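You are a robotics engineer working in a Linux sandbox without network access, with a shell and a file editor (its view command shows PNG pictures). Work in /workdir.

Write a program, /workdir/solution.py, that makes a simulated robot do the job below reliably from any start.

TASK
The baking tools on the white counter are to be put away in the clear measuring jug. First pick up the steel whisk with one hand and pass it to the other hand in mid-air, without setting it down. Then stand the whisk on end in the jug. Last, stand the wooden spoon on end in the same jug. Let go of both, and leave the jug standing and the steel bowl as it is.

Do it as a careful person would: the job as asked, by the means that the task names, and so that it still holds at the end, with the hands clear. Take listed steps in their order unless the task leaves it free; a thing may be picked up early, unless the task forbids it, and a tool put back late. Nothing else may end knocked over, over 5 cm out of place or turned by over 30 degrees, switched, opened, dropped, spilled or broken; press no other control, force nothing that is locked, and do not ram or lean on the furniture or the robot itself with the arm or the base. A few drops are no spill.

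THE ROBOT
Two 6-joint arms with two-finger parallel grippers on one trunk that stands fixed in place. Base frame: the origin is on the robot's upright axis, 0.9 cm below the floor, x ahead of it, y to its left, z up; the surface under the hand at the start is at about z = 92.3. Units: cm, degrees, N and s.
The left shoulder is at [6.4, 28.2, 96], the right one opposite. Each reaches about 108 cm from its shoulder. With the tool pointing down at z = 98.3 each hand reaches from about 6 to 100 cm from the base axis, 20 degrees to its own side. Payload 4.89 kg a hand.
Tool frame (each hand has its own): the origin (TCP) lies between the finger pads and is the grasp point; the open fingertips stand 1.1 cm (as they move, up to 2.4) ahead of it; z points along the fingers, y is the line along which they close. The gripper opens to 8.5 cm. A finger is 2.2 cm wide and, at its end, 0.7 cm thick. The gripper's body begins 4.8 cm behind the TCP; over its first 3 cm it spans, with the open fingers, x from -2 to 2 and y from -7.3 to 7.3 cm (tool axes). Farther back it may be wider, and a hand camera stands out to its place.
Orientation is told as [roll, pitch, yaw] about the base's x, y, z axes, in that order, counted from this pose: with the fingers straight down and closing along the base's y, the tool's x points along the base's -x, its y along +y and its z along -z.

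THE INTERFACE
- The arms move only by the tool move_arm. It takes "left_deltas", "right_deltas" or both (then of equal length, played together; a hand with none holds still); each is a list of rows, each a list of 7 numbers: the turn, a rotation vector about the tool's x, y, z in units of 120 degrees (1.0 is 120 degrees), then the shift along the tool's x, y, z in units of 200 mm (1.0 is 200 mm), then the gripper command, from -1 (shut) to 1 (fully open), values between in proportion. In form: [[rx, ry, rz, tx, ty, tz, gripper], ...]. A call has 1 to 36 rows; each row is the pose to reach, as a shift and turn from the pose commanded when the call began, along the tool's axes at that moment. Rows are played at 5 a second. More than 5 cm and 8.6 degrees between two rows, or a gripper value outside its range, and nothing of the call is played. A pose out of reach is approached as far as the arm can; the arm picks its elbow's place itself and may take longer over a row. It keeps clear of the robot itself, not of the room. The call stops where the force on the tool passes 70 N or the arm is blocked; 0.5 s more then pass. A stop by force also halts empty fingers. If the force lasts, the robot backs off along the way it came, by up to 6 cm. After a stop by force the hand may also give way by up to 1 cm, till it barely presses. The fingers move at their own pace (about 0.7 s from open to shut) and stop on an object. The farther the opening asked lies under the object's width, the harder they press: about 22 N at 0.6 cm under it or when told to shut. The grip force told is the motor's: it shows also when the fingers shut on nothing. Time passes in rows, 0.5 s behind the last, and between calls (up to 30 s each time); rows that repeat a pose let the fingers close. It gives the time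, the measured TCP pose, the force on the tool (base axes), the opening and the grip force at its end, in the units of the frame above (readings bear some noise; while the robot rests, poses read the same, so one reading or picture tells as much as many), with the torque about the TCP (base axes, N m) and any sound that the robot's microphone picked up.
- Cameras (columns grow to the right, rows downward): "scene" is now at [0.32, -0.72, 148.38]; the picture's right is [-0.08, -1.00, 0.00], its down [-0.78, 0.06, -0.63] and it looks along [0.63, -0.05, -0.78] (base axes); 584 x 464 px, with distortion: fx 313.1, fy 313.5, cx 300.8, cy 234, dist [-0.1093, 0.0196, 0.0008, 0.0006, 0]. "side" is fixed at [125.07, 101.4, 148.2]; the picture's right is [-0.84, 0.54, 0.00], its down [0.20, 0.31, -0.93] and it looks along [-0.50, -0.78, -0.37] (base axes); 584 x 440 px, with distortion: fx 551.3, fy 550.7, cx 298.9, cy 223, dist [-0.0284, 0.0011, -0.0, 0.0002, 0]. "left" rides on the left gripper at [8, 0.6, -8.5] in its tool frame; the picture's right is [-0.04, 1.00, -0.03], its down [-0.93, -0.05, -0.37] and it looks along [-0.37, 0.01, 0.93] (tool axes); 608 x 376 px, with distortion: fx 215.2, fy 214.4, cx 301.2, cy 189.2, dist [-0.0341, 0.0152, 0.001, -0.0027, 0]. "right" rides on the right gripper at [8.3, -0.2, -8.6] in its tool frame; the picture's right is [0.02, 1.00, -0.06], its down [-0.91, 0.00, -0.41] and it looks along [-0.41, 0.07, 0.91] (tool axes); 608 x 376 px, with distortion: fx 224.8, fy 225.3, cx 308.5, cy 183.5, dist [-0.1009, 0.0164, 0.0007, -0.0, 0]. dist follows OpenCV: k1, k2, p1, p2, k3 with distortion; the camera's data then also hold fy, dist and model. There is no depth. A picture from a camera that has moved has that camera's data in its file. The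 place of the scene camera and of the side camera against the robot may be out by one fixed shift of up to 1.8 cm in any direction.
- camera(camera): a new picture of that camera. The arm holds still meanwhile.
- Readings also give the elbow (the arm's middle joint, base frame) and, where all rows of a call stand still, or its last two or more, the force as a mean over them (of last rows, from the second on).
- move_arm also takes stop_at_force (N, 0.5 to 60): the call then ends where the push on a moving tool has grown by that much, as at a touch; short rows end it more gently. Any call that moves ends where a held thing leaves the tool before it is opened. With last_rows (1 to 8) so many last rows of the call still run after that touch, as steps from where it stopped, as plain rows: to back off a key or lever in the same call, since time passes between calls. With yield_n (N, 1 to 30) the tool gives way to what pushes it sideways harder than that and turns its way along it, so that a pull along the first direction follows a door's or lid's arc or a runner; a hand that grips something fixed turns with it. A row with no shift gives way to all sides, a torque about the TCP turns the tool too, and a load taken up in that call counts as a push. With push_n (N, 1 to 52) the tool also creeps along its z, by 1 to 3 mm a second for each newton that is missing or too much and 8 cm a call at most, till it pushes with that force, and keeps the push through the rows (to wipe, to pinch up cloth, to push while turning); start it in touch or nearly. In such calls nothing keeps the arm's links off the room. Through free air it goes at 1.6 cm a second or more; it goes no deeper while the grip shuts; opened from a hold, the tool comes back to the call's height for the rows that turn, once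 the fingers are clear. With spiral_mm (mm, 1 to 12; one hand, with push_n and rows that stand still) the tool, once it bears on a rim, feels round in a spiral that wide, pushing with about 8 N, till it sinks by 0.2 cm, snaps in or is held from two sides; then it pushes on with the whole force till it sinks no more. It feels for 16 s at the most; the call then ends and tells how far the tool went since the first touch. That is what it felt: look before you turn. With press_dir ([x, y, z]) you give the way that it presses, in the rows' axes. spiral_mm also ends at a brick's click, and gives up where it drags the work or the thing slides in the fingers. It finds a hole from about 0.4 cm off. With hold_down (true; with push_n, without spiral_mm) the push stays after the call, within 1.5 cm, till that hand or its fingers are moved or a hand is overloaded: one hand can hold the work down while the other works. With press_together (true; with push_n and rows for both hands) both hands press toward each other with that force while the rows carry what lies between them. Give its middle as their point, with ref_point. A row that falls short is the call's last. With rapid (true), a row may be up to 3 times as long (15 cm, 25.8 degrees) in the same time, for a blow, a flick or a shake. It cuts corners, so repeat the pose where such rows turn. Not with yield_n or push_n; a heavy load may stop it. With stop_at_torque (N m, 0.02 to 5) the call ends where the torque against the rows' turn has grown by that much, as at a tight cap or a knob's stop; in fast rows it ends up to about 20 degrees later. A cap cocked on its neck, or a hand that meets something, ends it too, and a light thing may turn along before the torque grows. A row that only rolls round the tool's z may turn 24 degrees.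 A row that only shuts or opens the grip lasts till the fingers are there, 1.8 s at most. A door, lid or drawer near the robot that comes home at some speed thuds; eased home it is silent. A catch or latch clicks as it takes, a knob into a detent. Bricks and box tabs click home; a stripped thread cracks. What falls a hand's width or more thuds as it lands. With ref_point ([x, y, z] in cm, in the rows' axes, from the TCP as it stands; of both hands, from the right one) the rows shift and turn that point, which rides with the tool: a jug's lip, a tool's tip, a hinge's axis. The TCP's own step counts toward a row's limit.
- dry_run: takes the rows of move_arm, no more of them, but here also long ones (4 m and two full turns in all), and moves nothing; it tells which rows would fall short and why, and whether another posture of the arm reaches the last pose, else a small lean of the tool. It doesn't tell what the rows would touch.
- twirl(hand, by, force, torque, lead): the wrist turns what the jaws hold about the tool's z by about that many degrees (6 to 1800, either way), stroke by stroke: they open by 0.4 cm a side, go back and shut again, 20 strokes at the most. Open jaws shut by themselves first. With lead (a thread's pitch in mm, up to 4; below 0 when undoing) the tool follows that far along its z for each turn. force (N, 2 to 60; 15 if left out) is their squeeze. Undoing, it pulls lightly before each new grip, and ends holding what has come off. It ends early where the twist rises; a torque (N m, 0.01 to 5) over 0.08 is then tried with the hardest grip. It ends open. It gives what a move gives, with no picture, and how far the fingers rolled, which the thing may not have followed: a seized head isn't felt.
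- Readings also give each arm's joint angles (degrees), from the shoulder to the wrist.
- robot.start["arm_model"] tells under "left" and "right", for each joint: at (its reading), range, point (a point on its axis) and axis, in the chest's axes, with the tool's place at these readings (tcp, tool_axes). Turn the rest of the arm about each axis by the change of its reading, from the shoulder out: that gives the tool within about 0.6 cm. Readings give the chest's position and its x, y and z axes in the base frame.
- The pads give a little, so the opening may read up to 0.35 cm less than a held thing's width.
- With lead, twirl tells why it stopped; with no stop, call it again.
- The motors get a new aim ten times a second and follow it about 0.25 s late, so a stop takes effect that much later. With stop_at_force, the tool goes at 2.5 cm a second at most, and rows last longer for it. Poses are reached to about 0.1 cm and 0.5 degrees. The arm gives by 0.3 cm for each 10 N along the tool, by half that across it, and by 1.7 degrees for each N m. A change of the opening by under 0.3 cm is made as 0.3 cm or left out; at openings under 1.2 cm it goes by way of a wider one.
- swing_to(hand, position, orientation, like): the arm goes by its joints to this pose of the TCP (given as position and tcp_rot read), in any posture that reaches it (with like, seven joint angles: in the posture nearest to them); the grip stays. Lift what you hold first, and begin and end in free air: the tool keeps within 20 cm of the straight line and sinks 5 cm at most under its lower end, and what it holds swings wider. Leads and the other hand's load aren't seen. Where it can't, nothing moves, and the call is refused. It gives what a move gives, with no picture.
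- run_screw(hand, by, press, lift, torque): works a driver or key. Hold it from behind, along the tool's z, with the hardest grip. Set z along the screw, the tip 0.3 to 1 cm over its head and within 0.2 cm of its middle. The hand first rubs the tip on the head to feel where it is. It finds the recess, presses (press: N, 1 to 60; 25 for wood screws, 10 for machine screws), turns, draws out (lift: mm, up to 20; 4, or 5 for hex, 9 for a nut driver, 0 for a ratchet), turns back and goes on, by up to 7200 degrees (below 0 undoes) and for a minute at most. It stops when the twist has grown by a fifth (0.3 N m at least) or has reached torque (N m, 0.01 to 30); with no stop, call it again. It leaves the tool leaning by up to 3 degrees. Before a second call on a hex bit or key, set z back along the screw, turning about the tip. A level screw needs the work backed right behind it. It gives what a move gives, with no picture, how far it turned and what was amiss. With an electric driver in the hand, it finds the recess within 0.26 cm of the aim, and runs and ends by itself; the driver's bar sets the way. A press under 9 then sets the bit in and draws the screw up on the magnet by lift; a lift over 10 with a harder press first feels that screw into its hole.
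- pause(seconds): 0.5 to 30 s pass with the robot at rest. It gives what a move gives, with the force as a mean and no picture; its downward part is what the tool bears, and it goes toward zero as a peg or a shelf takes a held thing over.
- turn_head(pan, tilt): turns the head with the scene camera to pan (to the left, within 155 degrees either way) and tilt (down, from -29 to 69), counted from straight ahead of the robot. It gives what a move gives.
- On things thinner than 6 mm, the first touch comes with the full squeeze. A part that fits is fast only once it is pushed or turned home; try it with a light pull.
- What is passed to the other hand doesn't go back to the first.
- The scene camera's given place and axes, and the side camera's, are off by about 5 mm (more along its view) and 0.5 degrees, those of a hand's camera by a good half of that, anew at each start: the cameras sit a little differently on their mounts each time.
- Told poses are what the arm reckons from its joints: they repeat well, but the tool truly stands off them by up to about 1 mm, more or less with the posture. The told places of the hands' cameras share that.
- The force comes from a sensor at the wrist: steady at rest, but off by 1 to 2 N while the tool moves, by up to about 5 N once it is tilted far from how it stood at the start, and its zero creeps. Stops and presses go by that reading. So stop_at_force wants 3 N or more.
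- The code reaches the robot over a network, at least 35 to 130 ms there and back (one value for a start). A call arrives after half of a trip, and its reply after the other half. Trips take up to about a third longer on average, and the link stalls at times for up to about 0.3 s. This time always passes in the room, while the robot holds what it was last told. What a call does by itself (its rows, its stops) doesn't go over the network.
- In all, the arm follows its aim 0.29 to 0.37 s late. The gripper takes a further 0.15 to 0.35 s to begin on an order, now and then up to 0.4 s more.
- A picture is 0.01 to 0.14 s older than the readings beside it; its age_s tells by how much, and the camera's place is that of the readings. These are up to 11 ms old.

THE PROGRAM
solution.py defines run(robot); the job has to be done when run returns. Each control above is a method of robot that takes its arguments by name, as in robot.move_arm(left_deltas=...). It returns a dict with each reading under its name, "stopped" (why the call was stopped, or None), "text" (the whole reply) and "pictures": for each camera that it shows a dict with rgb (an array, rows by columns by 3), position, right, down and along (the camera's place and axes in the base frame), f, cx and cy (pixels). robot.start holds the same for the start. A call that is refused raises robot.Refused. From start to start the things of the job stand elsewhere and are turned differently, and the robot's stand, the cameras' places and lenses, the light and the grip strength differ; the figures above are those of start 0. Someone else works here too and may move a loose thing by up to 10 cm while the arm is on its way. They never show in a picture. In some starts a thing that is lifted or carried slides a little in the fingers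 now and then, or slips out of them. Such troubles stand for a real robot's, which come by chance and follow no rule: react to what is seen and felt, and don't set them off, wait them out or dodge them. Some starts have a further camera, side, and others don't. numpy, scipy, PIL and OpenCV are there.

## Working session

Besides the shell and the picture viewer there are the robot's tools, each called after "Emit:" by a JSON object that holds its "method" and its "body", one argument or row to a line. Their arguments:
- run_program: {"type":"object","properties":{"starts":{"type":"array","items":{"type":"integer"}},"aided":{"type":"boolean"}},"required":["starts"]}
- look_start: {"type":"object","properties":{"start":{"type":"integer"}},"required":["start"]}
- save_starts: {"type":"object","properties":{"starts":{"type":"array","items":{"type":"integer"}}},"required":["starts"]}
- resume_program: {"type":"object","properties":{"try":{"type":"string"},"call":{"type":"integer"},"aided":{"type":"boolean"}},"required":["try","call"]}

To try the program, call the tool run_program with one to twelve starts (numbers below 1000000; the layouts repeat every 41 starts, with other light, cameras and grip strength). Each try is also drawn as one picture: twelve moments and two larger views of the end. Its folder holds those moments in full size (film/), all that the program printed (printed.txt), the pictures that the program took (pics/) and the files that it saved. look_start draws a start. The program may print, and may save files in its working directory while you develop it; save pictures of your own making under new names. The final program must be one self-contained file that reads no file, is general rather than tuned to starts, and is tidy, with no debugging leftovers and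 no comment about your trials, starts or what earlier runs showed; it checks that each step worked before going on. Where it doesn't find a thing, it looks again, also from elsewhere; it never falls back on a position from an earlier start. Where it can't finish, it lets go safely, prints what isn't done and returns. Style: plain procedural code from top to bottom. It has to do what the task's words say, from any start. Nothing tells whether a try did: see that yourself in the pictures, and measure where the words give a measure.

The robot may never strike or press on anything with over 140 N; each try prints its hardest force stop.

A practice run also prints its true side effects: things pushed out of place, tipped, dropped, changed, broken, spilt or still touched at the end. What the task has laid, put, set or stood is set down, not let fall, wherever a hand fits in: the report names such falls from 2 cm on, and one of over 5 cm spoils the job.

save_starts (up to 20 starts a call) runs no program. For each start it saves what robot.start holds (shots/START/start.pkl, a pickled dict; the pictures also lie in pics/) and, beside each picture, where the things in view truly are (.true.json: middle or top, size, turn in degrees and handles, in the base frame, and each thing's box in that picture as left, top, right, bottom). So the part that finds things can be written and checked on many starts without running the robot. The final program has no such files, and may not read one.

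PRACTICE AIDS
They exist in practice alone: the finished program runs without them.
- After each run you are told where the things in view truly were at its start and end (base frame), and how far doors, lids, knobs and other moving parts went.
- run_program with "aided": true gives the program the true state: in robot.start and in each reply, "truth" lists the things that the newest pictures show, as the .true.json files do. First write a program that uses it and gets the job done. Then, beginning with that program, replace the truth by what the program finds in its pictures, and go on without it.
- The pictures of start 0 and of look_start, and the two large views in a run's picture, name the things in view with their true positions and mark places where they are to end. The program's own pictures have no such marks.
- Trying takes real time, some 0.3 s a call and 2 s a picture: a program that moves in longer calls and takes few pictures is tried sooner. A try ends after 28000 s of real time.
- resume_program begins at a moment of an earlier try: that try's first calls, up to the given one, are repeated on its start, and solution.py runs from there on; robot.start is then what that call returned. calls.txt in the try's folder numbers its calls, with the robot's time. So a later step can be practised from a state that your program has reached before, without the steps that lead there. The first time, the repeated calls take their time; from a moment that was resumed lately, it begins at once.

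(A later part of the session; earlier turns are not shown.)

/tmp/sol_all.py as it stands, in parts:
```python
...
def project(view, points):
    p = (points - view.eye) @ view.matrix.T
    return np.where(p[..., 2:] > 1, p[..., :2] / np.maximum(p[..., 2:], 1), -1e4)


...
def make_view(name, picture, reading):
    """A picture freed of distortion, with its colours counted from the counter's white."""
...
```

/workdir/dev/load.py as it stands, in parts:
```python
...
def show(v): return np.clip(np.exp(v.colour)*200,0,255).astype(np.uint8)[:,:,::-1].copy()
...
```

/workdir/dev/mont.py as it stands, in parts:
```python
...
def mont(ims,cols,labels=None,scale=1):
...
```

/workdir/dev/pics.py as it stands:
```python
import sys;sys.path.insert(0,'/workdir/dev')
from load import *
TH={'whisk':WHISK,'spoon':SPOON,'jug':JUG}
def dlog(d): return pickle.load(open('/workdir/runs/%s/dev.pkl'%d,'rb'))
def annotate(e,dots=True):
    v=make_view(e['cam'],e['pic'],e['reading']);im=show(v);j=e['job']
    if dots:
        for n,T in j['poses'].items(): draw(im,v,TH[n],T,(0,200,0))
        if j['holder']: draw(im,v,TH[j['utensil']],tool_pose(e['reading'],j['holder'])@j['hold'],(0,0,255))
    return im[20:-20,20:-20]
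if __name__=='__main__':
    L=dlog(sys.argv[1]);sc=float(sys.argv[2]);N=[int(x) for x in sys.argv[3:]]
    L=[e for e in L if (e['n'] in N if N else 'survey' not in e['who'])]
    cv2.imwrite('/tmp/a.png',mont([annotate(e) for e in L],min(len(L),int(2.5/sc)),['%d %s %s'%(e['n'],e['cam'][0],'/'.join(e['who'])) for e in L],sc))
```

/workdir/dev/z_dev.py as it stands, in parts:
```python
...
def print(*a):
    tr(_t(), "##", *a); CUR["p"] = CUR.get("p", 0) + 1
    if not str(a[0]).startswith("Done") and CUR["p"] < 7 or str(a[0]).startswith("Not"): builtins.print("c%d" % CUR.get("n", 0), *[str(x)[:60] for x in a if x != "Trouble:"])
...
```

View /tmp/a.png

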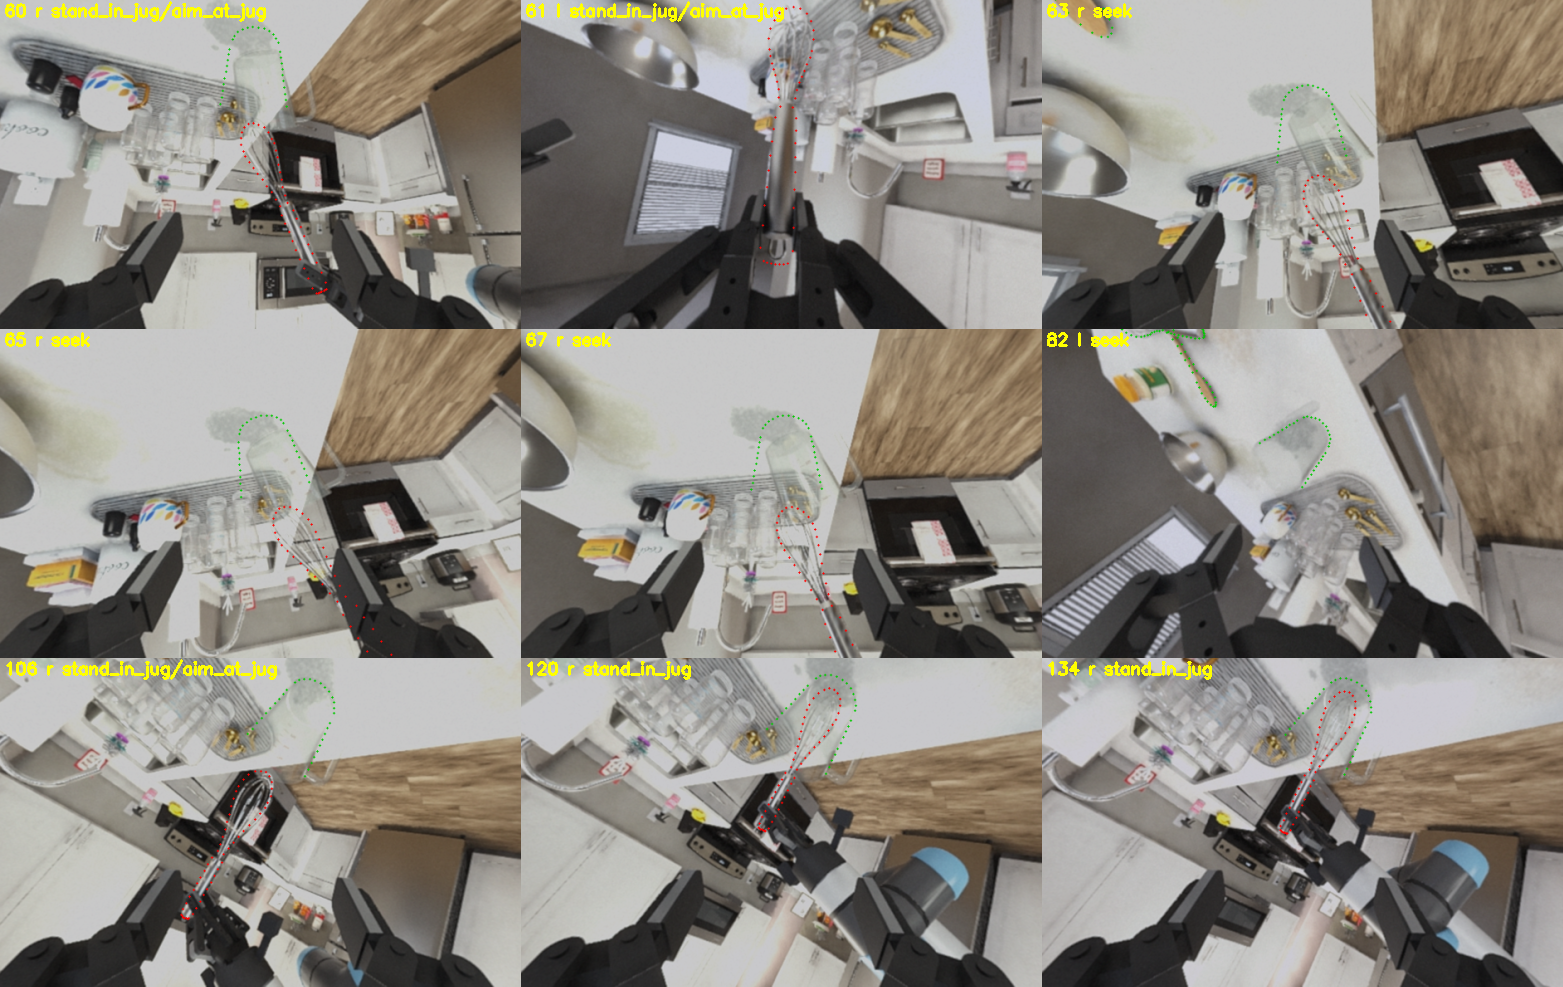

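```bash
cd /workdir; cat src/c_view.py src/e_find.py
```

```text
# ---------------------------------------------------------------- pictures

def blur(image, sigma):
    return cv2.GaussianBlur(image, (0, 0), sigma)


def project(view, points):
    p = (points - view.eye) @ view.matrix.T
    return np.where(p[..., 2:] > 1, p[..., :2] / np.maximum(p[..., 2:], 1), -1e4)


def sample(image, pixels):
    """Image values at pixel positions of any shape; 0 outside the image."""
    flat = pixels.reshape(-1, 2).astype(np.float32)
    padded = np.pad(flat, ((0, -len(flat) % 4096), (0, 0))).reshape(-1, 4096, 2)
    values = cv2.remap(image, padded, None, cv2.INTER_LINEAR).reshape((-1,) + image.shape[2:])
    return values[:len(flat)].reshape(pixels.shape[:-1] + image.shape[2:])


def hide_robot(view, reading):
    """Takes the robot's own hands and arms out of the view's valid pixels."""
    dome = unit(np.column_stack(grid([-1, 0, 1], [-1, 0, 1], [-1, 0, 1])))
    for hand in SIDE:
        opening = reading[hand + "_grip_width"]
        balls = arm_balls(hand, joint_angles(reading, hand), opening)
        shapes = list(balls[:, None, :3] + 1.15 * balls[:, None, 3:] * dome)
        if hand == view.name:
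            gap, tip = opening / 2, fingertips_ahead(opening)
            boxes = [((-2.4, 2.4), (-7.5, 7.5), (-7, -4.5))]
            for s in (-1, 1):
                boxes += [((-1.4, 1.4), (s * (gap - 0.3), s * (gap + 1.1)), (tip - 4.5, tip + 0.3)),
                          ((-2.2, 2.2), (s * (gap - 1.2), s * (gap + 3.4)), (-7, tip - 3.6))]
            shapes = shapes[len(hand_balls(opening)):]
            shapes += [carry(tool_pose(reading, hand), np.column_stack(grid(*box))) for box in boxes]
        for shape in shapes:
            pixels = project(view, shape)
            pixels = pixels[np.abs(pixels).max(1) < 5000]
            if len(pixels) > 2:
                cv2.fillConvexPoly(view.valid, cv2.convexHull(pixels.astype(np.int32)), 0)


def make_view(name, picture, reading):
    """A picture freed of distortion, with its colours counted from the counter's white."""
    border = 30
    rgb = picture["rgb"].astype(np.float32)
    lens = np.array([[picture["f"], 0, picture["cx"]], [0, picture.get("fy", picture["f"]), picture["cy"]], [0, 0, 1]])
    ideal = lens + np.outer([border, border, 0], UP)
    size = (rgb.shape[1] + 2 * border, rgb.shape[0] + 2 * border)
    u, v = cv2.initUndistortRectifyMap(lens, np.array(picture.get("dist", np.zeros(5)), float), None, ideal, size,
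                                       cv2.CV_32FC1)
    valid = (u > 1) & (v > 1) & (u < rgb.shape[1] - 2) & (v < rgb.shape[0] - 2)
    rgb = np.maximum(cv2.remap(rgb, u, v, cv2.INTER_CUBIC, borderMode=cv2.BORDER_REPLICATE), 0) + 12
    view = SimpleNamespace(name=name, eye=np.array(picture["position"], float), valid=valid.astype(np.float32),
                           focus=picture["f"], marks={},
                           matrix=ideal @ np.array([picture["right"], picture["down"], picture["along"]]))
    hide_robot(view, reading)
    light = rgb.mean(-1)
    low, high = np.percentile(light[valid], [80, 97])
    view.colour = np.log(rgb / np.median(rgb[valid & (light >= low) & (light <= high)], axis=0))
    view.grey = view.colour.mean(-1)
    return view


# ---------------------------------------------------------------- finding the whisk, the spoon and the jug

def flanks(stations, radii, count):
    """Outline rows along both sides of a round body. A row holds an ellipsoid on the thing's axis (its station
    and three half-axes), the angle round it (0 toward the head, 90 to the side) and the body's taper."""
    s = np.linspace(stations[0], stations[-1], count)
    r = np.interp(s, stations, radii)
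    return [(a, 0.01, b, b, side, taper) for a, b, taper in zip(s, r, np.gradient(r, s)) for side in (-90, 90)]


def rounding(station, half_axes, angles):
    return [(station, *half_axes, angle, 0) for angle in angles]


def beads(stations, radii, count):
    """Balls (x, y, z, radius) along a round body."""
    return [(s, 0, 0, np.interp(s, stations, radii)) for s in np.linspace(stations[0], stations[-1], count)]


WHISK = SimpleNamespace(
    name="whisk", thick=2.0, lying_height=1.96, lying_slope=3.9, least_score=0.3, least_in_jug=0.2,
    shaft=(-11.2, -3.4), balance=-3.4, end_grips={1: -11.2}, foot_back=1.2,
    balls=np.array(beads([-13.3, 2, 5, 7.5, 9.4, 11.8], [1.0, 1.0, 1.75, 2.4, 2.7, 2.65], 14)),
    outline=np.array(flanks([-12.6, -2.2], [1.0, 0.92], 9) + rounding(-13.1, (0.3, 1, 1), range(135, 226, 15))
                     + flanks([-0.8, 2, 5, 7.5, 9.4], [0.6, 1.0, 1.75, 2.4, 2.7], 9)
                     + rounding(10.3, (4.1, 2.7, 2.7), range(-90, 91, 18))))
SPOON = SimpleNamespace(
    name="spoon", thick=1.25, lying_height=0.7, lying_slope=0.8, least_score=0.35, least_in_jug=0.3,
    shaft=(-13.0, 4.0), balance=1.0, end_grips={1: -12.6, -1: 11.0}, foot_back=0.0,
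    balls=np.array(beads([-14.3, 14.25], [0.68, 0.7], 17)
                   + [(s, side * y, 0, 0.75) for s, y in ((8.6, 1.3), (10.7, 1.65), (12.8, 1.3)) for side in (-1, 1)]),
    outline=np.array(flanks([-14.2, 5.5], [0.68, 0.55], 14) + rounding(-14.5, (0.45, 0.68, 0.68), range(150, 211, 12))
                     + rounding(10.7, (4.25, 2.4, 0.7), range(-133, 134, 19))))
JUG = SimpleNamespace(
    name="jug", height=14.5, floor=0.4, floor_radius=4.6, rim_radius=5.8, least_score=0.4,
    balls=np.array([(4.5, 0, 0, 8.0)] + [(10.3, *6 * heading(a)[:2], 4.5) for a in range(0, 360, 45)]),
    outline=np.array(flanks([0.7, 13.5], [5.1, 6.0], 10) + rounding(0.1, (0.01, 4.9, 4.9), range(114, 247, 12))))
UTENSILS = (WHISK, SPOON)
THINGS = (WHISK, SPOON, JUG)


def outline(thing, T, eye):
    """A thing's outline seen from eye: points on its axis, the outline's points, and its outward directions."""
    R = T[..., :3, :3]
    centres, half_axes, angle = thing.outline[:, :1] * X, thing.outline[:, 1:4], np.radians(thing.outline[:, 4:5])
    toward = unit((eye - place(T))[..., None, :] @ R - centres)
    side = unit(np.cross(toward, X))
    ahead = np.cross(side, toward)
    outward = unit(np.cos(angle) * ahead * col(np.linalg.norm(half_axes * side, axis=-1))
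                   + np.sin(angle) * side * col(np.linalg.norm(half_axes * ahead, axis=-1)))
    back = np.clip(thing.outline[:, 5:] / np.maximum(ahead[..., :1], 0.01), -1, 1)
    outward = np.sqrt(1 - back ** 2) * outward - back * ahead
    edge = centres + half_axes * unit(half_axes * outward)
    return carry(T, centres), carry(T, edge), outward @ np.swapaxes(R, -1, -2)


def ramp(value, low, high):
    return np.clip((value - low) / (high - low), 0, 1)


def woodness(colour):
    warm = colour[..., 0] - colour[..., 2]
    green = colour[..., 1] - (colour[..., 0] + colour[..., 2]) / 2 - 0.07 * warm
    return ramp(warm, 0.08, 0.45) * ramp(np.abs(green), 0.2, 0.1) * ramp(colour[..., 0], -1.1, -0.5)


def whiteness(colour):
    return ramp(colour.mean(-1), -0.75, -0.45) * ramp(np.ptp(colour, axis=-1), 0.3, 0.18)


def streaks(grey, sigma):
    """Strength (0 to 1) and doubled direction of the lines and edges at each pixel."""
    grey = blur(grey, 0.7)
    gx, gy = cv2.Scharr(grey, -1, 1, 0) / 32, cv2.Scharr(grey, -1, 0, 1) / 32
    tensor = blur(np.stack([gx * gx + gy * gy, gx * gx - gy * gy, 2 * gx * gy], -1), 1.0)
    return blur(tensor / (tensor[..., :1] + 0.022 ** 2), sigma)


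def steeliness(view):
    """How much each pixel looks like a part of something thin and grey on white ground."""
    disc = cv2.getStructuringElement(cv2.MORPH_ELLIPSE, (17, 17))
    ground = cv2.morphologyEx(blur(view.grey, 0.7), cv2.MORPH_CLOSE, disc)
    lines = streaks(view.grey - ground, 0.5)[..., 0]
    return lines * ramp(ground, -0.7, -0.4) * ramp(np.ptp(blur(view.colour, 1.5), axis=-1), 0.25, 0.12)


def marks(view, thing, near):
    """The image in which a thing's outline is looked for, smoothed to suit its distance."""
    sigma = round(max(0.6, 0.14 * view.focus / np.linalg.norm(near - view.eye)) * 2) / 2
    if (thing.name, sigma) not in view.marks:
        if thing is WHISK:
            image = np.dstack([streaks(view.grey, sigma), cv2.dilate(woodness(blur(view.colour, 1.5)), None)])
        elif thing is SPOON:
            image = blur(woodness(blur(view.colour, 0.6)), sigma)
        else:
            image = blur(np.stack([view.grey, whiteness(view.colour)], -1), sigma + 0.3)
        view.marks[thing.name, sigma] = image.astype(np.float32)
    return view.marks[thing.name, sigma]


def evidence(view, thing, T):
    """For each outline point of each pose: how well the view bears it out, and whether the view shows it."""
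    image = marks(view, thing, place(T).reshape(-1, 3).mean(0))
    centre, edge, outward = outline(thing, T, view.eye)
    at = project(view, edge)
    seen = sample(view.valid, at)
    step = (project(view, edge + 0.1 * outward) - at) * 10
    size = np.linalg.norm(step, axis=-1, keepdims=True)
    step = step * np.maximum(1, 3.2 / np.maximum(size, 0.1))
    if thing is WHISK:
        along = unit(project(view, edge + 0.1 * np.cross(outward, unit(edge - view.eye))) - at)
        facing = np.stack([np.full(along.shape[:-1], 0.15), along[..., 1] ** 2 - along[..., 0] ** 2,
                           -2 * along[..., 0] * along[..., 1], 0 * seen], -1)
        inner = sample(image, 0.35 * at + 0.65 * project(view, centre))
        lines = 0.75 * sample(image, at - 0.08 * step) + 0.25 * inner
        beyond = sample(image, at + np.where(thing.outline[:, 4:5] > 90, 1.8, 1.0) * step)
        at_end = np.cos(np.radians(thing.outline[:, 4])) ** 2
        value = dot(lines, facing) - 0.7 * np.maximum(dot(beyond, facing), 0) - 0.9 * at_end * beyond[..., 0]
        seen = seen * (1 - 0.9 * lines[..., 3])
    elif thing is SPOON:
        value = sample(image, at - 0.4 * step) - sample(image, at + 0.45 * step)
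    else:
        deep, inside, outside = (sample(image, at + k * step) for k in (-1.8, -0.4, 0.4))
        value = np.tanh((outside[..., 0] - inside[..., 0] + 0.4 * np.minimum(deep - inside, 0.05)[..., 0]) / 0.13)
        value = value * deep[..., 1] * outside[..., 1]
    return value, seen


def match(views, thing, T):
    total, shown = 0, 0
    for view in views:
        value, seen = evidence(view, thing, T)
        total, shown = total + np.mean(value * seen, -1), shown + np.mean(seen, -1)
    return total / np.maximum(shown, 0.6 * len(views))


def best_views(views, thing, T, count):
    """The views that show most of the thing, and show it largest."""
    shown = [sample(v.valid, project(v, outline(thing, T, v.eye)[1])).mean() for v in views]
    order = np.argsort([-s ** 2 * v.focus / np.linalg.norm(v.eye - place(T)) for s, v in zip(shown, views)])
    return [views[i] for i in order[:count] if shown[i] > 0.45]


def climb(random, score, start, spread, rounds=9, tries=120):
    """Seeks the values near start that score highest, by ever narrower random tries."""
    best, spread, top = np.array(start, float), np.array(spread, float), 0.0
    for _ in range(rounds):
        values = best + spread * random.normal(size=(tries, len(best))) * col(np.arange(tries) > 0)
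        scores = score(values)
        best, top, spread = values[scores.argmax()], scores.max(), spread * 0.7
    return best, top


def resting(thing, values, level):
    """Poses of a thing on the counter, from x, y and (for a utensil) its heading."""
    spot = values[..., :1] * X + values[..., 1:2] * Y + level * UP
    if thing is JUG:
        return pose_from(spot, X, UP)
    return pose_from(spot + thing.lying_height * UP, UP, heading(values[..., 2])) @ turn(Y, -thing.lying_slope)


def fit(views, thing, pose_of, start, spread):
    """The values near start whose pose fits the views best, and its score. Each hand's camera sits a little off
    in its own way, so the two may disagree by a small shift."""
    T = pose_of(np.array(start, float))
    groups = {hand: best_views([v for v in views if v.name == hand], thing, T, 3) for hand in SIDE}
    groups = {hand: own for hand, own in groups.items() if own}
    if not groups:
        return np.array(start, float), 0.0

    def score(values):
        poses, apart, change = pose_of(values[:, 3:]), values[:, :3], (values[:, 3:] - start) / spread
        found = [match(own, thing, shift(SIDE[hand] * apart) @ poses) for hand, own in groups.items()]
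        return np.mean(found, 0) - 0.12 * dot(apart, apart) - 0.006 * np.abs(change).sum(-1)

    values, top = climb(np.random.default_rng(0), score, [0, 0, 0, *start], [0.25, 0.25, 0.25, *spread])
    return values[3:], float(top)


def fit_resting(views, thing, start, level):
    values, score = fit(views, thing, lambda values: resting(thing, values, level), start, [0.8, 0.8, 2.5][:len(start)])
    return resting(thing, values, level), score


def plan_view(level, pixel):
    x, y = np.meshgrid(*(np.arange(0, size, pixel) for size in MAP_SIZE[:2]), indexing="ij")
    return np.stack([x + MAP_CORNER[0], y + MAP_CORNER[1], np.full(x.shape, level)], -1)


def seen_from_above(views, images, points):
    total, shown = 0, 0
    for view, image in zip(views, images):
        pixels = project(view, points)
        seen = sample(view.valid, pixels)
        total, shown = total + sample(image, pixels) * seen, shown + seen
    return total / np.maximum(shown, 1)


def peaks(scores, apart, count):
    rows, cols = np.nonzero((scores == ndimage.maximum_filter(scores, apart)) & (scores > 0))
    return [(rows[i], cols[i]) for i in np.argsort(-scores[rows, cols])[:count]]


def utensil_guesses(views, thing, level, allowed):
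    """Likely places and headings of a lying utensil: its shape slid over a plan of the counter."""
    points = plan_view(level + thing.lying_height, 0.5)
    if thing is SPOON:
        images = [woodness(v.colour) for v in views]
    else:
        images = [steeliness(v) for v in views]
    plan = seen_from_above(views, images, points)
    headings, scores = np.arange(0, 360, 5.0), []
    for angle in headings:
        centre, edge, outward = outline(thing, turn(UP, angle), 1000 * UP)
        shape = np.zeros((75, 75), np.float32)
        for spots, weight in ((centre, 0.5), (edge - 0.3 * outward, 0.5), (edge + 1.6 * outward, -1)):
            np.add.at(shape, tuple(np.round(spots[:, :2] * 2 + 37).astype(int).T), weight)
        scores.append(cv2.filter2D(plan, -1, blur(shape, 0.7)))
    scores = np.array(scores)
    best = scores.max(0) * np.kron(allowed, np.ones((2, 2)))
    return [(*points[i, j, :2], headings[scores[:, i, j].argmax()] + flip)
            for i, j in peaks(best, 9, 5) for flip in (0, 180)]


def jug_guesses(views, level, allowed):
    points = plan_view(level, 1.0)
    total, shown = np.zeros(allowed.shape), np.zeros(allowed.shape)
    for view in views:
        value, seen = evidence(view, JUG, resting(JUG, points[allowed], level))
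        scores = np.zeros(allowed.shape)
        scores[allowed] = np.mean(value * seen, -1)
        total += ndimage.maximum_filter(scores, 2)
        shown[allowed] += np.mean(seen, -1)
    return [points[i, j, :2] - 0.5 for i, j in peaks(total / np.maximum(shown, 0.6 * len(views)), 5, 5)]


def fits_along(views, thing, T, level):
    """Fits from a resting pose and, as a utensil looks much the same when slid along itself, from such poses."""
    if thing is JUG:
        return [fit_resting(views, thing, place(T)[:2], level)]
    return [fit_resting(views, thing, (*(place(T) + s * axis(T, 0))[:2], bearing(axis(T, 0))), level)
            for s in (0, -3.5, 3.5, -7, 7)]


def doubt(views, thing, T):
    """The counter's edge and the spoon have lines like the whisk's, but dark ground beside or wood between them."""
    if thing is not WHISK:
        return 0.0
    doubts = []
    for view in best_views(views, thing, T, 5):
        centre, edge, outward = outline(thing, T, view.eye)
        between, beside = (sample(view.colour, project(view, points)) for points in (centre, edge + 1.6 * outward))
        doubts.append(np.mean(1 - whiteness(beside) + woodness(between)))
    return 0.35 * np.median(doubts + [1])


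def find(views, thing, level, allowed):
    """The pose in which the thing rests on the allowed squares of the counter, and how well that is borne out."""
    guesses = jug_guesses(views, level, allowed) if thing is JUG else utensil_guesses(views, thing, level, allowed)
    fits = [fit_resting(views, thing, guess, level) for guess in guesses]
    if not fits:
        return None, 0.0
    likeliest = np.argmax([score - doubt(views, thing, T) - 0.005 * rank for rank, (T, score) in enumerate(fits)])
    T, score = max(fits_along(views, thing, fits[likeliest][0], level), key=lambda found: found[1])
    for view in views:
        view.marks.clear()
    return T, score - doubt(views, thing, T)


def counter_top(views, level):
    """The squares of the map that belong to the white counter, as far as the arms could matter."""
    points = plan_view(level, 1.0)
    near = np.minimum(*(np.linalg.norm(points - foot(hand), axis=-1) for hand in SIDE)) < 130
    white = seen_from_above(views, [ramp(v.grey, -0.4, -0.2) for v in views], points) > 0.78
    white = ndimage.binary_opening(white & near, iterations=3)
    labels, _ = ndimage.label(ndimage.binary_dilation(white, iterations=3))
    largest = np.bincount(labels[labels > 0], minlength=2).argmax()
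    top = np.zeros(white.shape, np.uint8)
    return cv2.fillConvexPoly(top, cv2.convexHull(np.argwhere(((labels == largest) & white).T).astype(np.int32)), 1) > 0
```

```bash
cd /workdir; cat > /tmp/z.py <<'E'
import sys;sys.path.insert(0,'/workdir/dev')
from pics import *
L=dlog('019_start236')
print(L[0].keys())
for e in L:
    if 30<e['n']<136:
        t=[x for x in (e.get('truth') or []) if 'jug' in str(x.get('name',''))]
        print(e['n'],e['cam'],t)
ims=[];lab=[]
for e in L:
    if e['n'] in (60,63,65,67,82,84):
        v=make_view(e['cam'],e['pic'],e['reading']);im=show(v)
        c=project(v,np.array([98.6,13.7,98.])).astype(int)
        im=cv2.copyMakeBorder(im,100,100,100,100,cv2.BORDER_CONSTANT)
        ims.append(im[c[1]:c[1]+200,c[0]:c[0]+200]);lab.append(str(e['n']))
cv2.imwrite('/tmp/a.png',mont(ims,3,lab,2.4))
E
OMP_NUM_THREADS=1 python3 /tmp/z.py | cut -c1-260
```

```text
dict_keys(['who', 'cam', 'pic', 'truth', 'reading', 'n', 'job'])Traceback (most recent call last):
  File "/tmp/z.py", line 7, in <module>
    t=[x for x in (e.get('truth') or []) if 'jug' in str(x.get('name',''))]
                                                         ^^^^^
AttributeError: 'str' object has no attribute 'get'
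```

View /tmp/a.png

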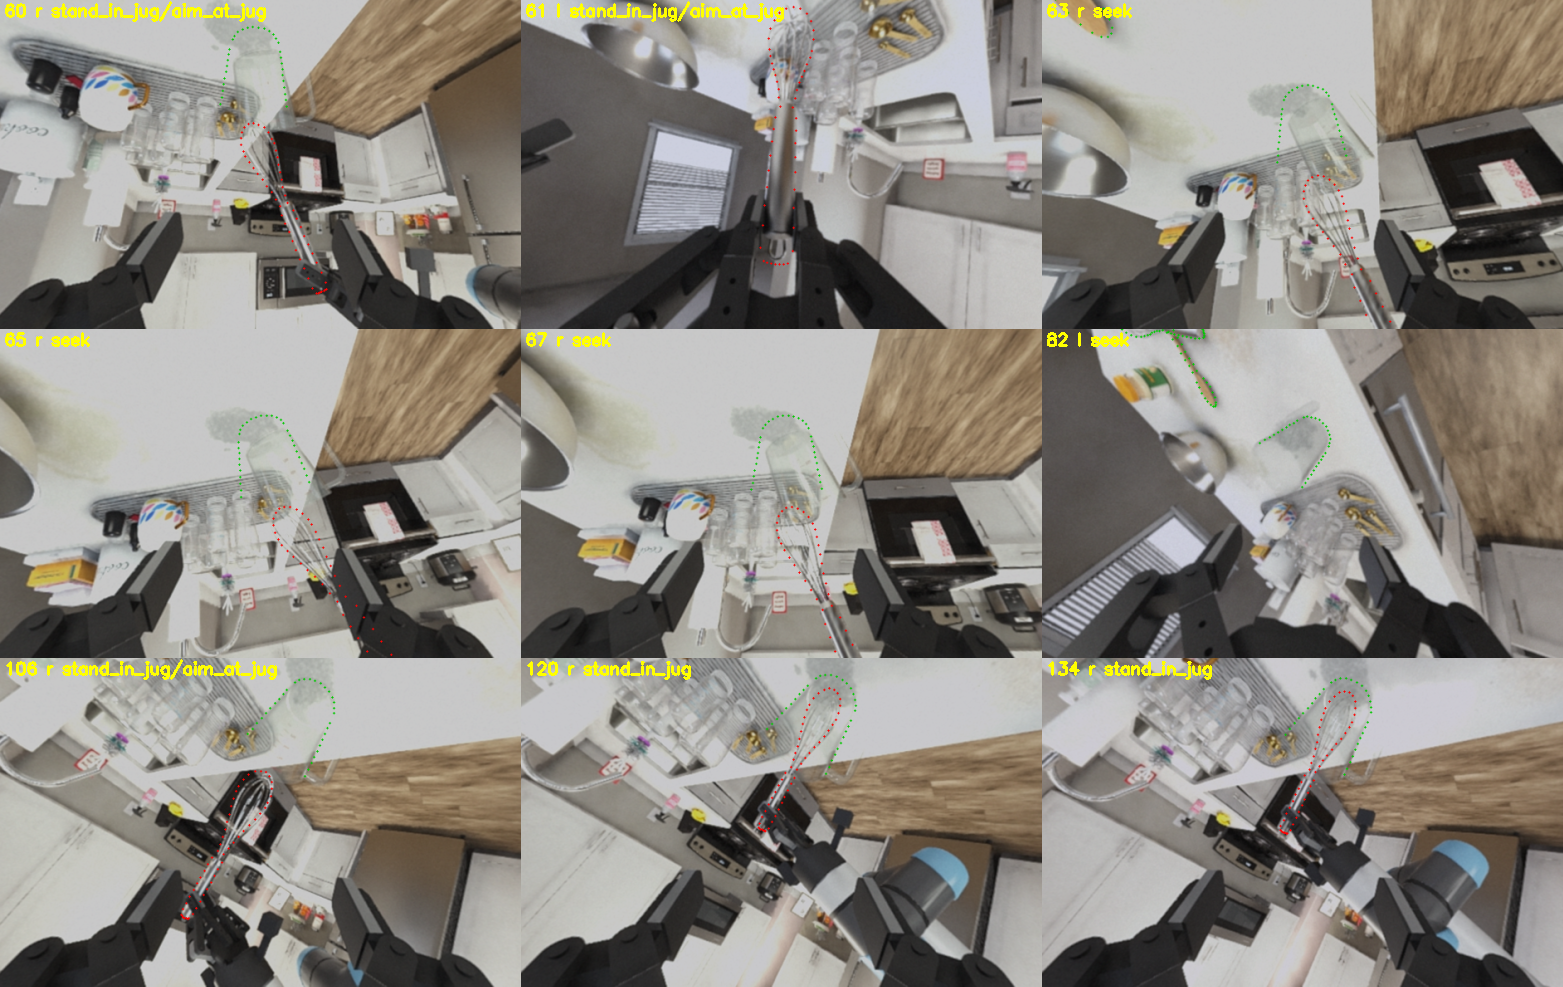

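```bash
cd /workdir; cat dev/z_dev.py | head -70; cat > /tmp/z.py <<'E'
import sys;sys.path.insert(0,'/workdir/dev')
from pics import *
L=dlog('019_start236')
for e in L:
    if 30<e['n']<136:
        t=e['truth'].get('jug') if e['truth'] else None
        print(e['n'],e['cam'],None if t is None else (np.round(t[:3,3],1),np.round(t[:3,0],2)))
ims=[];lab=[]
for e in L:
    if e['n'] in (60,63,65,67,82,84):
        v=make_view(e['cam'],e['pic'],e['reading']);im=show(v)
        c=project(v,np.array([98.6,13.7,98.])).astype(int)
        im=cv2.copyMakeBorder(im,100,100,100,100,cv2.BORDER_CONSTANT)
        ims.append(im[c[1]:c[1]+200,c[0]:c[0]+200]);lab.append(str(e['n']))
cv2.imwrite('/tmp/a.png',mont(ims,3,lab,2.4))
E
OMP_NUM_THREADS=1 python3 /tmp/z.py | cut -c1-260
```

```text
# ================================================================ DEV ONLY
import pickle, signal, time, traceback, copy, sys
np.set_printoptions(precision=1, suppress=True, linewidth=200)
LOG, CUR = [], {}
import builtins, re
_TR = open("trace.txt", "w")
def tr(*a):
    _TR.write(re.sub(" +", " ", " ".join(str(x) for x in a)).replace("np.float64", "").replace("[ ", "[").replace(" ]", "]") + "\n"); _TR.flush()
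def _t(): return "[%.0f c%d cpu%.0f]" % (CUR.get("t", 0), CUR.get("n", 0), time.process_time())
def _things(r):
    t = r.get("truth") or []
    return {x["name"]: x for x in (t if isinstance(t, list) else t["things"])}
def print(*a):
    tr(_t(), "##", *a); CUR["p"] = CUR.get("p", 0) + 1
    if not str(a[0]).startswith("Done") and CUR["p"] < 7 or str(a[0]).startswith("Not"): builtins.print("c%d" % CUR.get("n", 0), *[str(x)[:60] for x in a if x != "Trouble:"])
class Spy:
    def __init__(s, robot): s.r = robot; s.start = robot.start; s.Refused = robot.Refused; CUR["r"] = robot.start
    def move_arm(s, **k):
        r = s.r.move_arm(**k); CUR.update(r=r, t=r["time_s"], n=CUR.get("n", 0) + 1)
        h = "left" if "left_deltas" in k else "right"
        who = [f.name for f in traceback.extract_stack() if f.name not in ("w", "play", "move_arm")][-2:]
        if "survey" not in who:
            tr(_t(), h[0], "/".join(who), len(k[h + "_deltas"]), np.array(r[h + "_position"]), "F", np.array(r[h + "_ft_force"]), "w", r["left_grip_width"], r["right_grip_width"], re.sub(r"stopped in |\(\w+ hand\)|the force on the tool changed by as much as was asked|; the commanded.*", "", r["stopped"] or ""), [l for l in r["text"].split("\n") if l.split(":")[0] not in s.start and l.strip() and not re.search("joints allow|mean force|stopped in", l)] or "")
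        return r
    def camera(s, camera):
        r = s.r.camera(camera=camera); CUR["n"] = CUR.get("n", 0) + 1
        who = [f.name for f in traceback.extract_stack() if f.name in ("survey", "seek", "pick_up", "pass_over", "stand_in_jug", "check_jug", "grip_lying", "draw_nearer", "aim_at_jug")]
        j = CUR["job"]
        LOG.append(dict(who=who, cam=camera, pic=r["pictures"][camera], truth=_things(r), reading={k: v for k, v in CUR["r"].items() if k != "pictures"}, n=CUR["n"],
                        job=copy.deepcopy(dict(poses=j.poses, level=j.level, holder=j.holder, hold=j.hold, utensil=j.utensil and j.utensil.name))))
        CUR.setdefault("truth", {}).update(_things(r))
        return r
    def __getattr__(s, k): return getattr(s.r, k)
def _true(name):
    t = CUR.get("truth", {}).get({"spoon": "wooden spoon"}.get(name, name))
    if not t: return None
    if name == "jug": return np.array(t["top"]) - 0.4 * UP, UP
    c, h = np.array(t["centre"]), np.array(t["handles"][0])
    return c, unit(c - h), h, t["tilt"]
def _cmp(name, T):
    t = _true(name)
    if t is None: return "%s at %s" % (name, place(T))
    if name == "jug": return "jug at %s err %s" % (place(T), place(T) - t[0])
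    s = -8.0 if name == "whisk" else -6.0
    return "%s at %s dir %s errH %s errC %s" % (name, place(T), axis(T, 0), T[:3, :3].T @ (place(T) + s * axis(T, 0) - t[2]), T[:3, :3].T @ (place(T) - t[0]))
def _wrap(name, before=None, after=None):
    f = globals().get(name)
    if f is None: return
    def w(*a, **k):
        if a and hasattr(a[0], "robot"): CUR["job"] = a[0]
        if before: before(*a, **k)
        r = f(*a, **k)
        if after: after(r, *a, **k)
        return r
    globals()[name] = w
def _save_job(j):
    d = {k: v for k, v in vars(j).items() if k not in ("robot", "room", "utensil", "views")}; d["heights_"] = (j.room == 0).sum(-1).astype(np.uint8)
    pickle.dump(d, open("job.pkl", "wb"))
_wrap("park"); _wrap("glide"); _wrap("look")
_wrap("travel", after=lambda r, j, h, g: np.abs(joints_for(h, g) - joint_angles(j.reading, h)).max() > 1.5 and tr("  TRAVEL OFF", joints_for(h, g), joint_angles(j.reading, h)))
_wrap("survey", after=lambda r, j: (tr(_t(), "survey level %.2f" % j.level), _save_job(j)))
_wrap("fit", after=lambda r, v, th, *a, **k: not {"find", "confirm"} & {f.name for f in traceback.extract_stack()} and tr("   fit", th.name, r[0], "%.2f" % r[1]))
_wrap("fits_along", after=lambda r, *a: CUR.update(sc=" ".join("%.2f" % s for _, s in r)))
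_wrap("confirm", after=lambda r, j, th, v: tr(_t(), "confirm", r, CUR["sc"], _cmp(th.name, j.poses[th.name])))
_wrap("seek", before=lambda j, th: tr(_t(), "SEEK", th.name), after=lambda r, j, th: tr(_t(), "seek", _cmp(th.name, j.poses[th.name])))
_wrap("check_hold", before=lambda j, v: tr(_t(), "hold before", _cmp(j.utensil.name, held_pose(j))), after=lambda r, j, v: tr(_t(), "hold after ", r, _cmp(j.utensil.name, held_pose(j))))
_wrap("plan_for", after=lambda r, j, th: tr(_t(), "plan", th.name, r.hand, "end", r.end, "pass", r.passing, r.picking, "cost %.1f" % r.cost))
_wrap("plan_taking", after=lambda r, j, *a: j.holder and tr("   taking", np.array(r)))Traceback (most recent call last):
  File "/tmp/z.py", line 7, in <module>
    print(e['n'],e['cam'],None if t is None else (np.round(t[:3,3],1),np.round(t[:3,0],2)))
                                                           ~^^^^^^
KeyError: (slice(None, 3, None), 3)
```

```bash
cd /workdir; sed -i "s/(np.round(t\[:3,3\],1),np.round(t\[:3,0\],2))/{k:v for k,v in t.items() if k not in ('name','box','boxes')}/" /tmp/z.py; OMP_NUM_THREADS=1 python3 /tmp/z.py | cut -c1-260
```

```text
32 left {'top': [98.5, 13.7, 91.2], 'size': [7.2, 7.2], 'yaw': 162.0}
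34 right {'top': [98.5, 13.7, 91.2], 'size': [7.2, 7.2], 'yaw': 162.0}
37 right {'top': [98.5, 13.7, 91.2], 'size': [7.2, 7.2], 'yaw': 162.0}
39 right {'top': [98.5, 13.7, 91.2], 'size': [7.2, 7.2], 'yaw': 162.0}
46 right {'top': [98.5, 13.7, 91.2], 'size': [7.2, 7.2], 'yaw': 162.0}
50 left {'top': [98.5, 13.7, 91.2], 'size': [7.2, 7.2], 'yaw': 162.0}
51 right {'top': [98.5, 13.7, 91.2], 'size': [7.2, 7.2], 'yaw': 162.0}
60 right {'top': [98.6, 14.5, 93.4], 'size': [7.2, 7.2], 'yaw': 164.0}
61 left {'top': [98.6, 14.5, 93.4], 'size': [7.2, 7.2], 'yaw': 164.0}
63 right {'top': [98.6, 14.5, 93.4], 'size': [7.2, 7.2], 'yaw': 164.0}
65 right {'top': [98.6, 14.5, 93.4], 'size': [7.2, 7.2], 'yaw': 164.0}
67 right {'top': [98.6, 14.5, 93.4], 'size': [7.2, 7.2], 'yaw': 164.0}
69 right {'top': [98.6, 14.5, 93.4], 'size': [7.2, 7.2], 'yaw': 164.0}
71 right {'top': [98.6, 14.5, 93.4], 'size': [7.2, 7.2], 'yaw': 164.0}
73 right {'top': [98.6, 14.5, 93.4], 'size': [7.2, 7.2], 'yaw': 164.0}
82 left {'top': [98.6, 13.7, 91.2], 'size': [7.2, 7.2], 'yaw': 163.0}
84 left {'top': [98.6, 13.7, 91.2], 'size': [7.2, 7.2], 'yaw': 163.0}
87 right {'top': [98.6, 13.7, 91.2], 'size': [7.2, 7.2], 'yaw': 163.0}
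89 right {'top': [98.6, 13.7, 91.2], 'size': [7.2, 7.2], 'yaw': 163.0}
92 left {'top': [98.6, 13.7, 91.2], 'size': [7.2, 7.2], 'yaw': 163.0}
94 left {'top': [98.6, 13.7, 91.2], 'size': [7.2, 7.2], 'yaw': 163.0}
101 left {'top': [98.6, 13.7, 91.2], 'size': [7.2, 7.2], 'yaw': 163.0}
106 right {'top': [98.6, 13.7, 91.2], 'size': [7.2, 7.2], 'yaw': 163.0}
107 left {'top': [98.6, 13.7, 91.2], 'size': [7.2, 7.2], 'yaw': 163.0}
109 right {'top': [98.6, 13.7, 91.2], 'size': [7.2, 7.2], 'yaw': 163.0}
111 right {'top': [98.6, 13.7, 91.2], 'size': [7.2, 7.2], 'yaw': 163.0}
115 right {'top': [98.6, 13.7, 91.2], 'size': [7.2, 7.2], 'yaw': 163.0}
116 left {'top': [98.6, 13.7, 91.2], 'size': [7.2, 7.2], 'yaw': 163.0}
120 right {'top': [98.6, 13.7, 91.2], 'size': [7.2, 7.2], 'yaw': 163.0}
123 right {'top': [98.6, 13.7, 91.2], 'size': [7.2, 7.2], 'yaw': 163.0}
125 right {'top': [98.6, 13.7, 91.2], 'size': [7.2, 7.2], 'yaw': 163.0}
129 right {'top': [98.6, 13.7, 91.2], 'size': [7.2, 7.2], 'yaw': 163.0}
130 left {'top': [98.6, 13.7, 91.2], 'size': [7.2, 7.2], 'yaw': 163.0}
134 right {'top': [98.6, 13.7, 91.2], 'size': [7.2, 7.2], 'yaw': 163.0}
```

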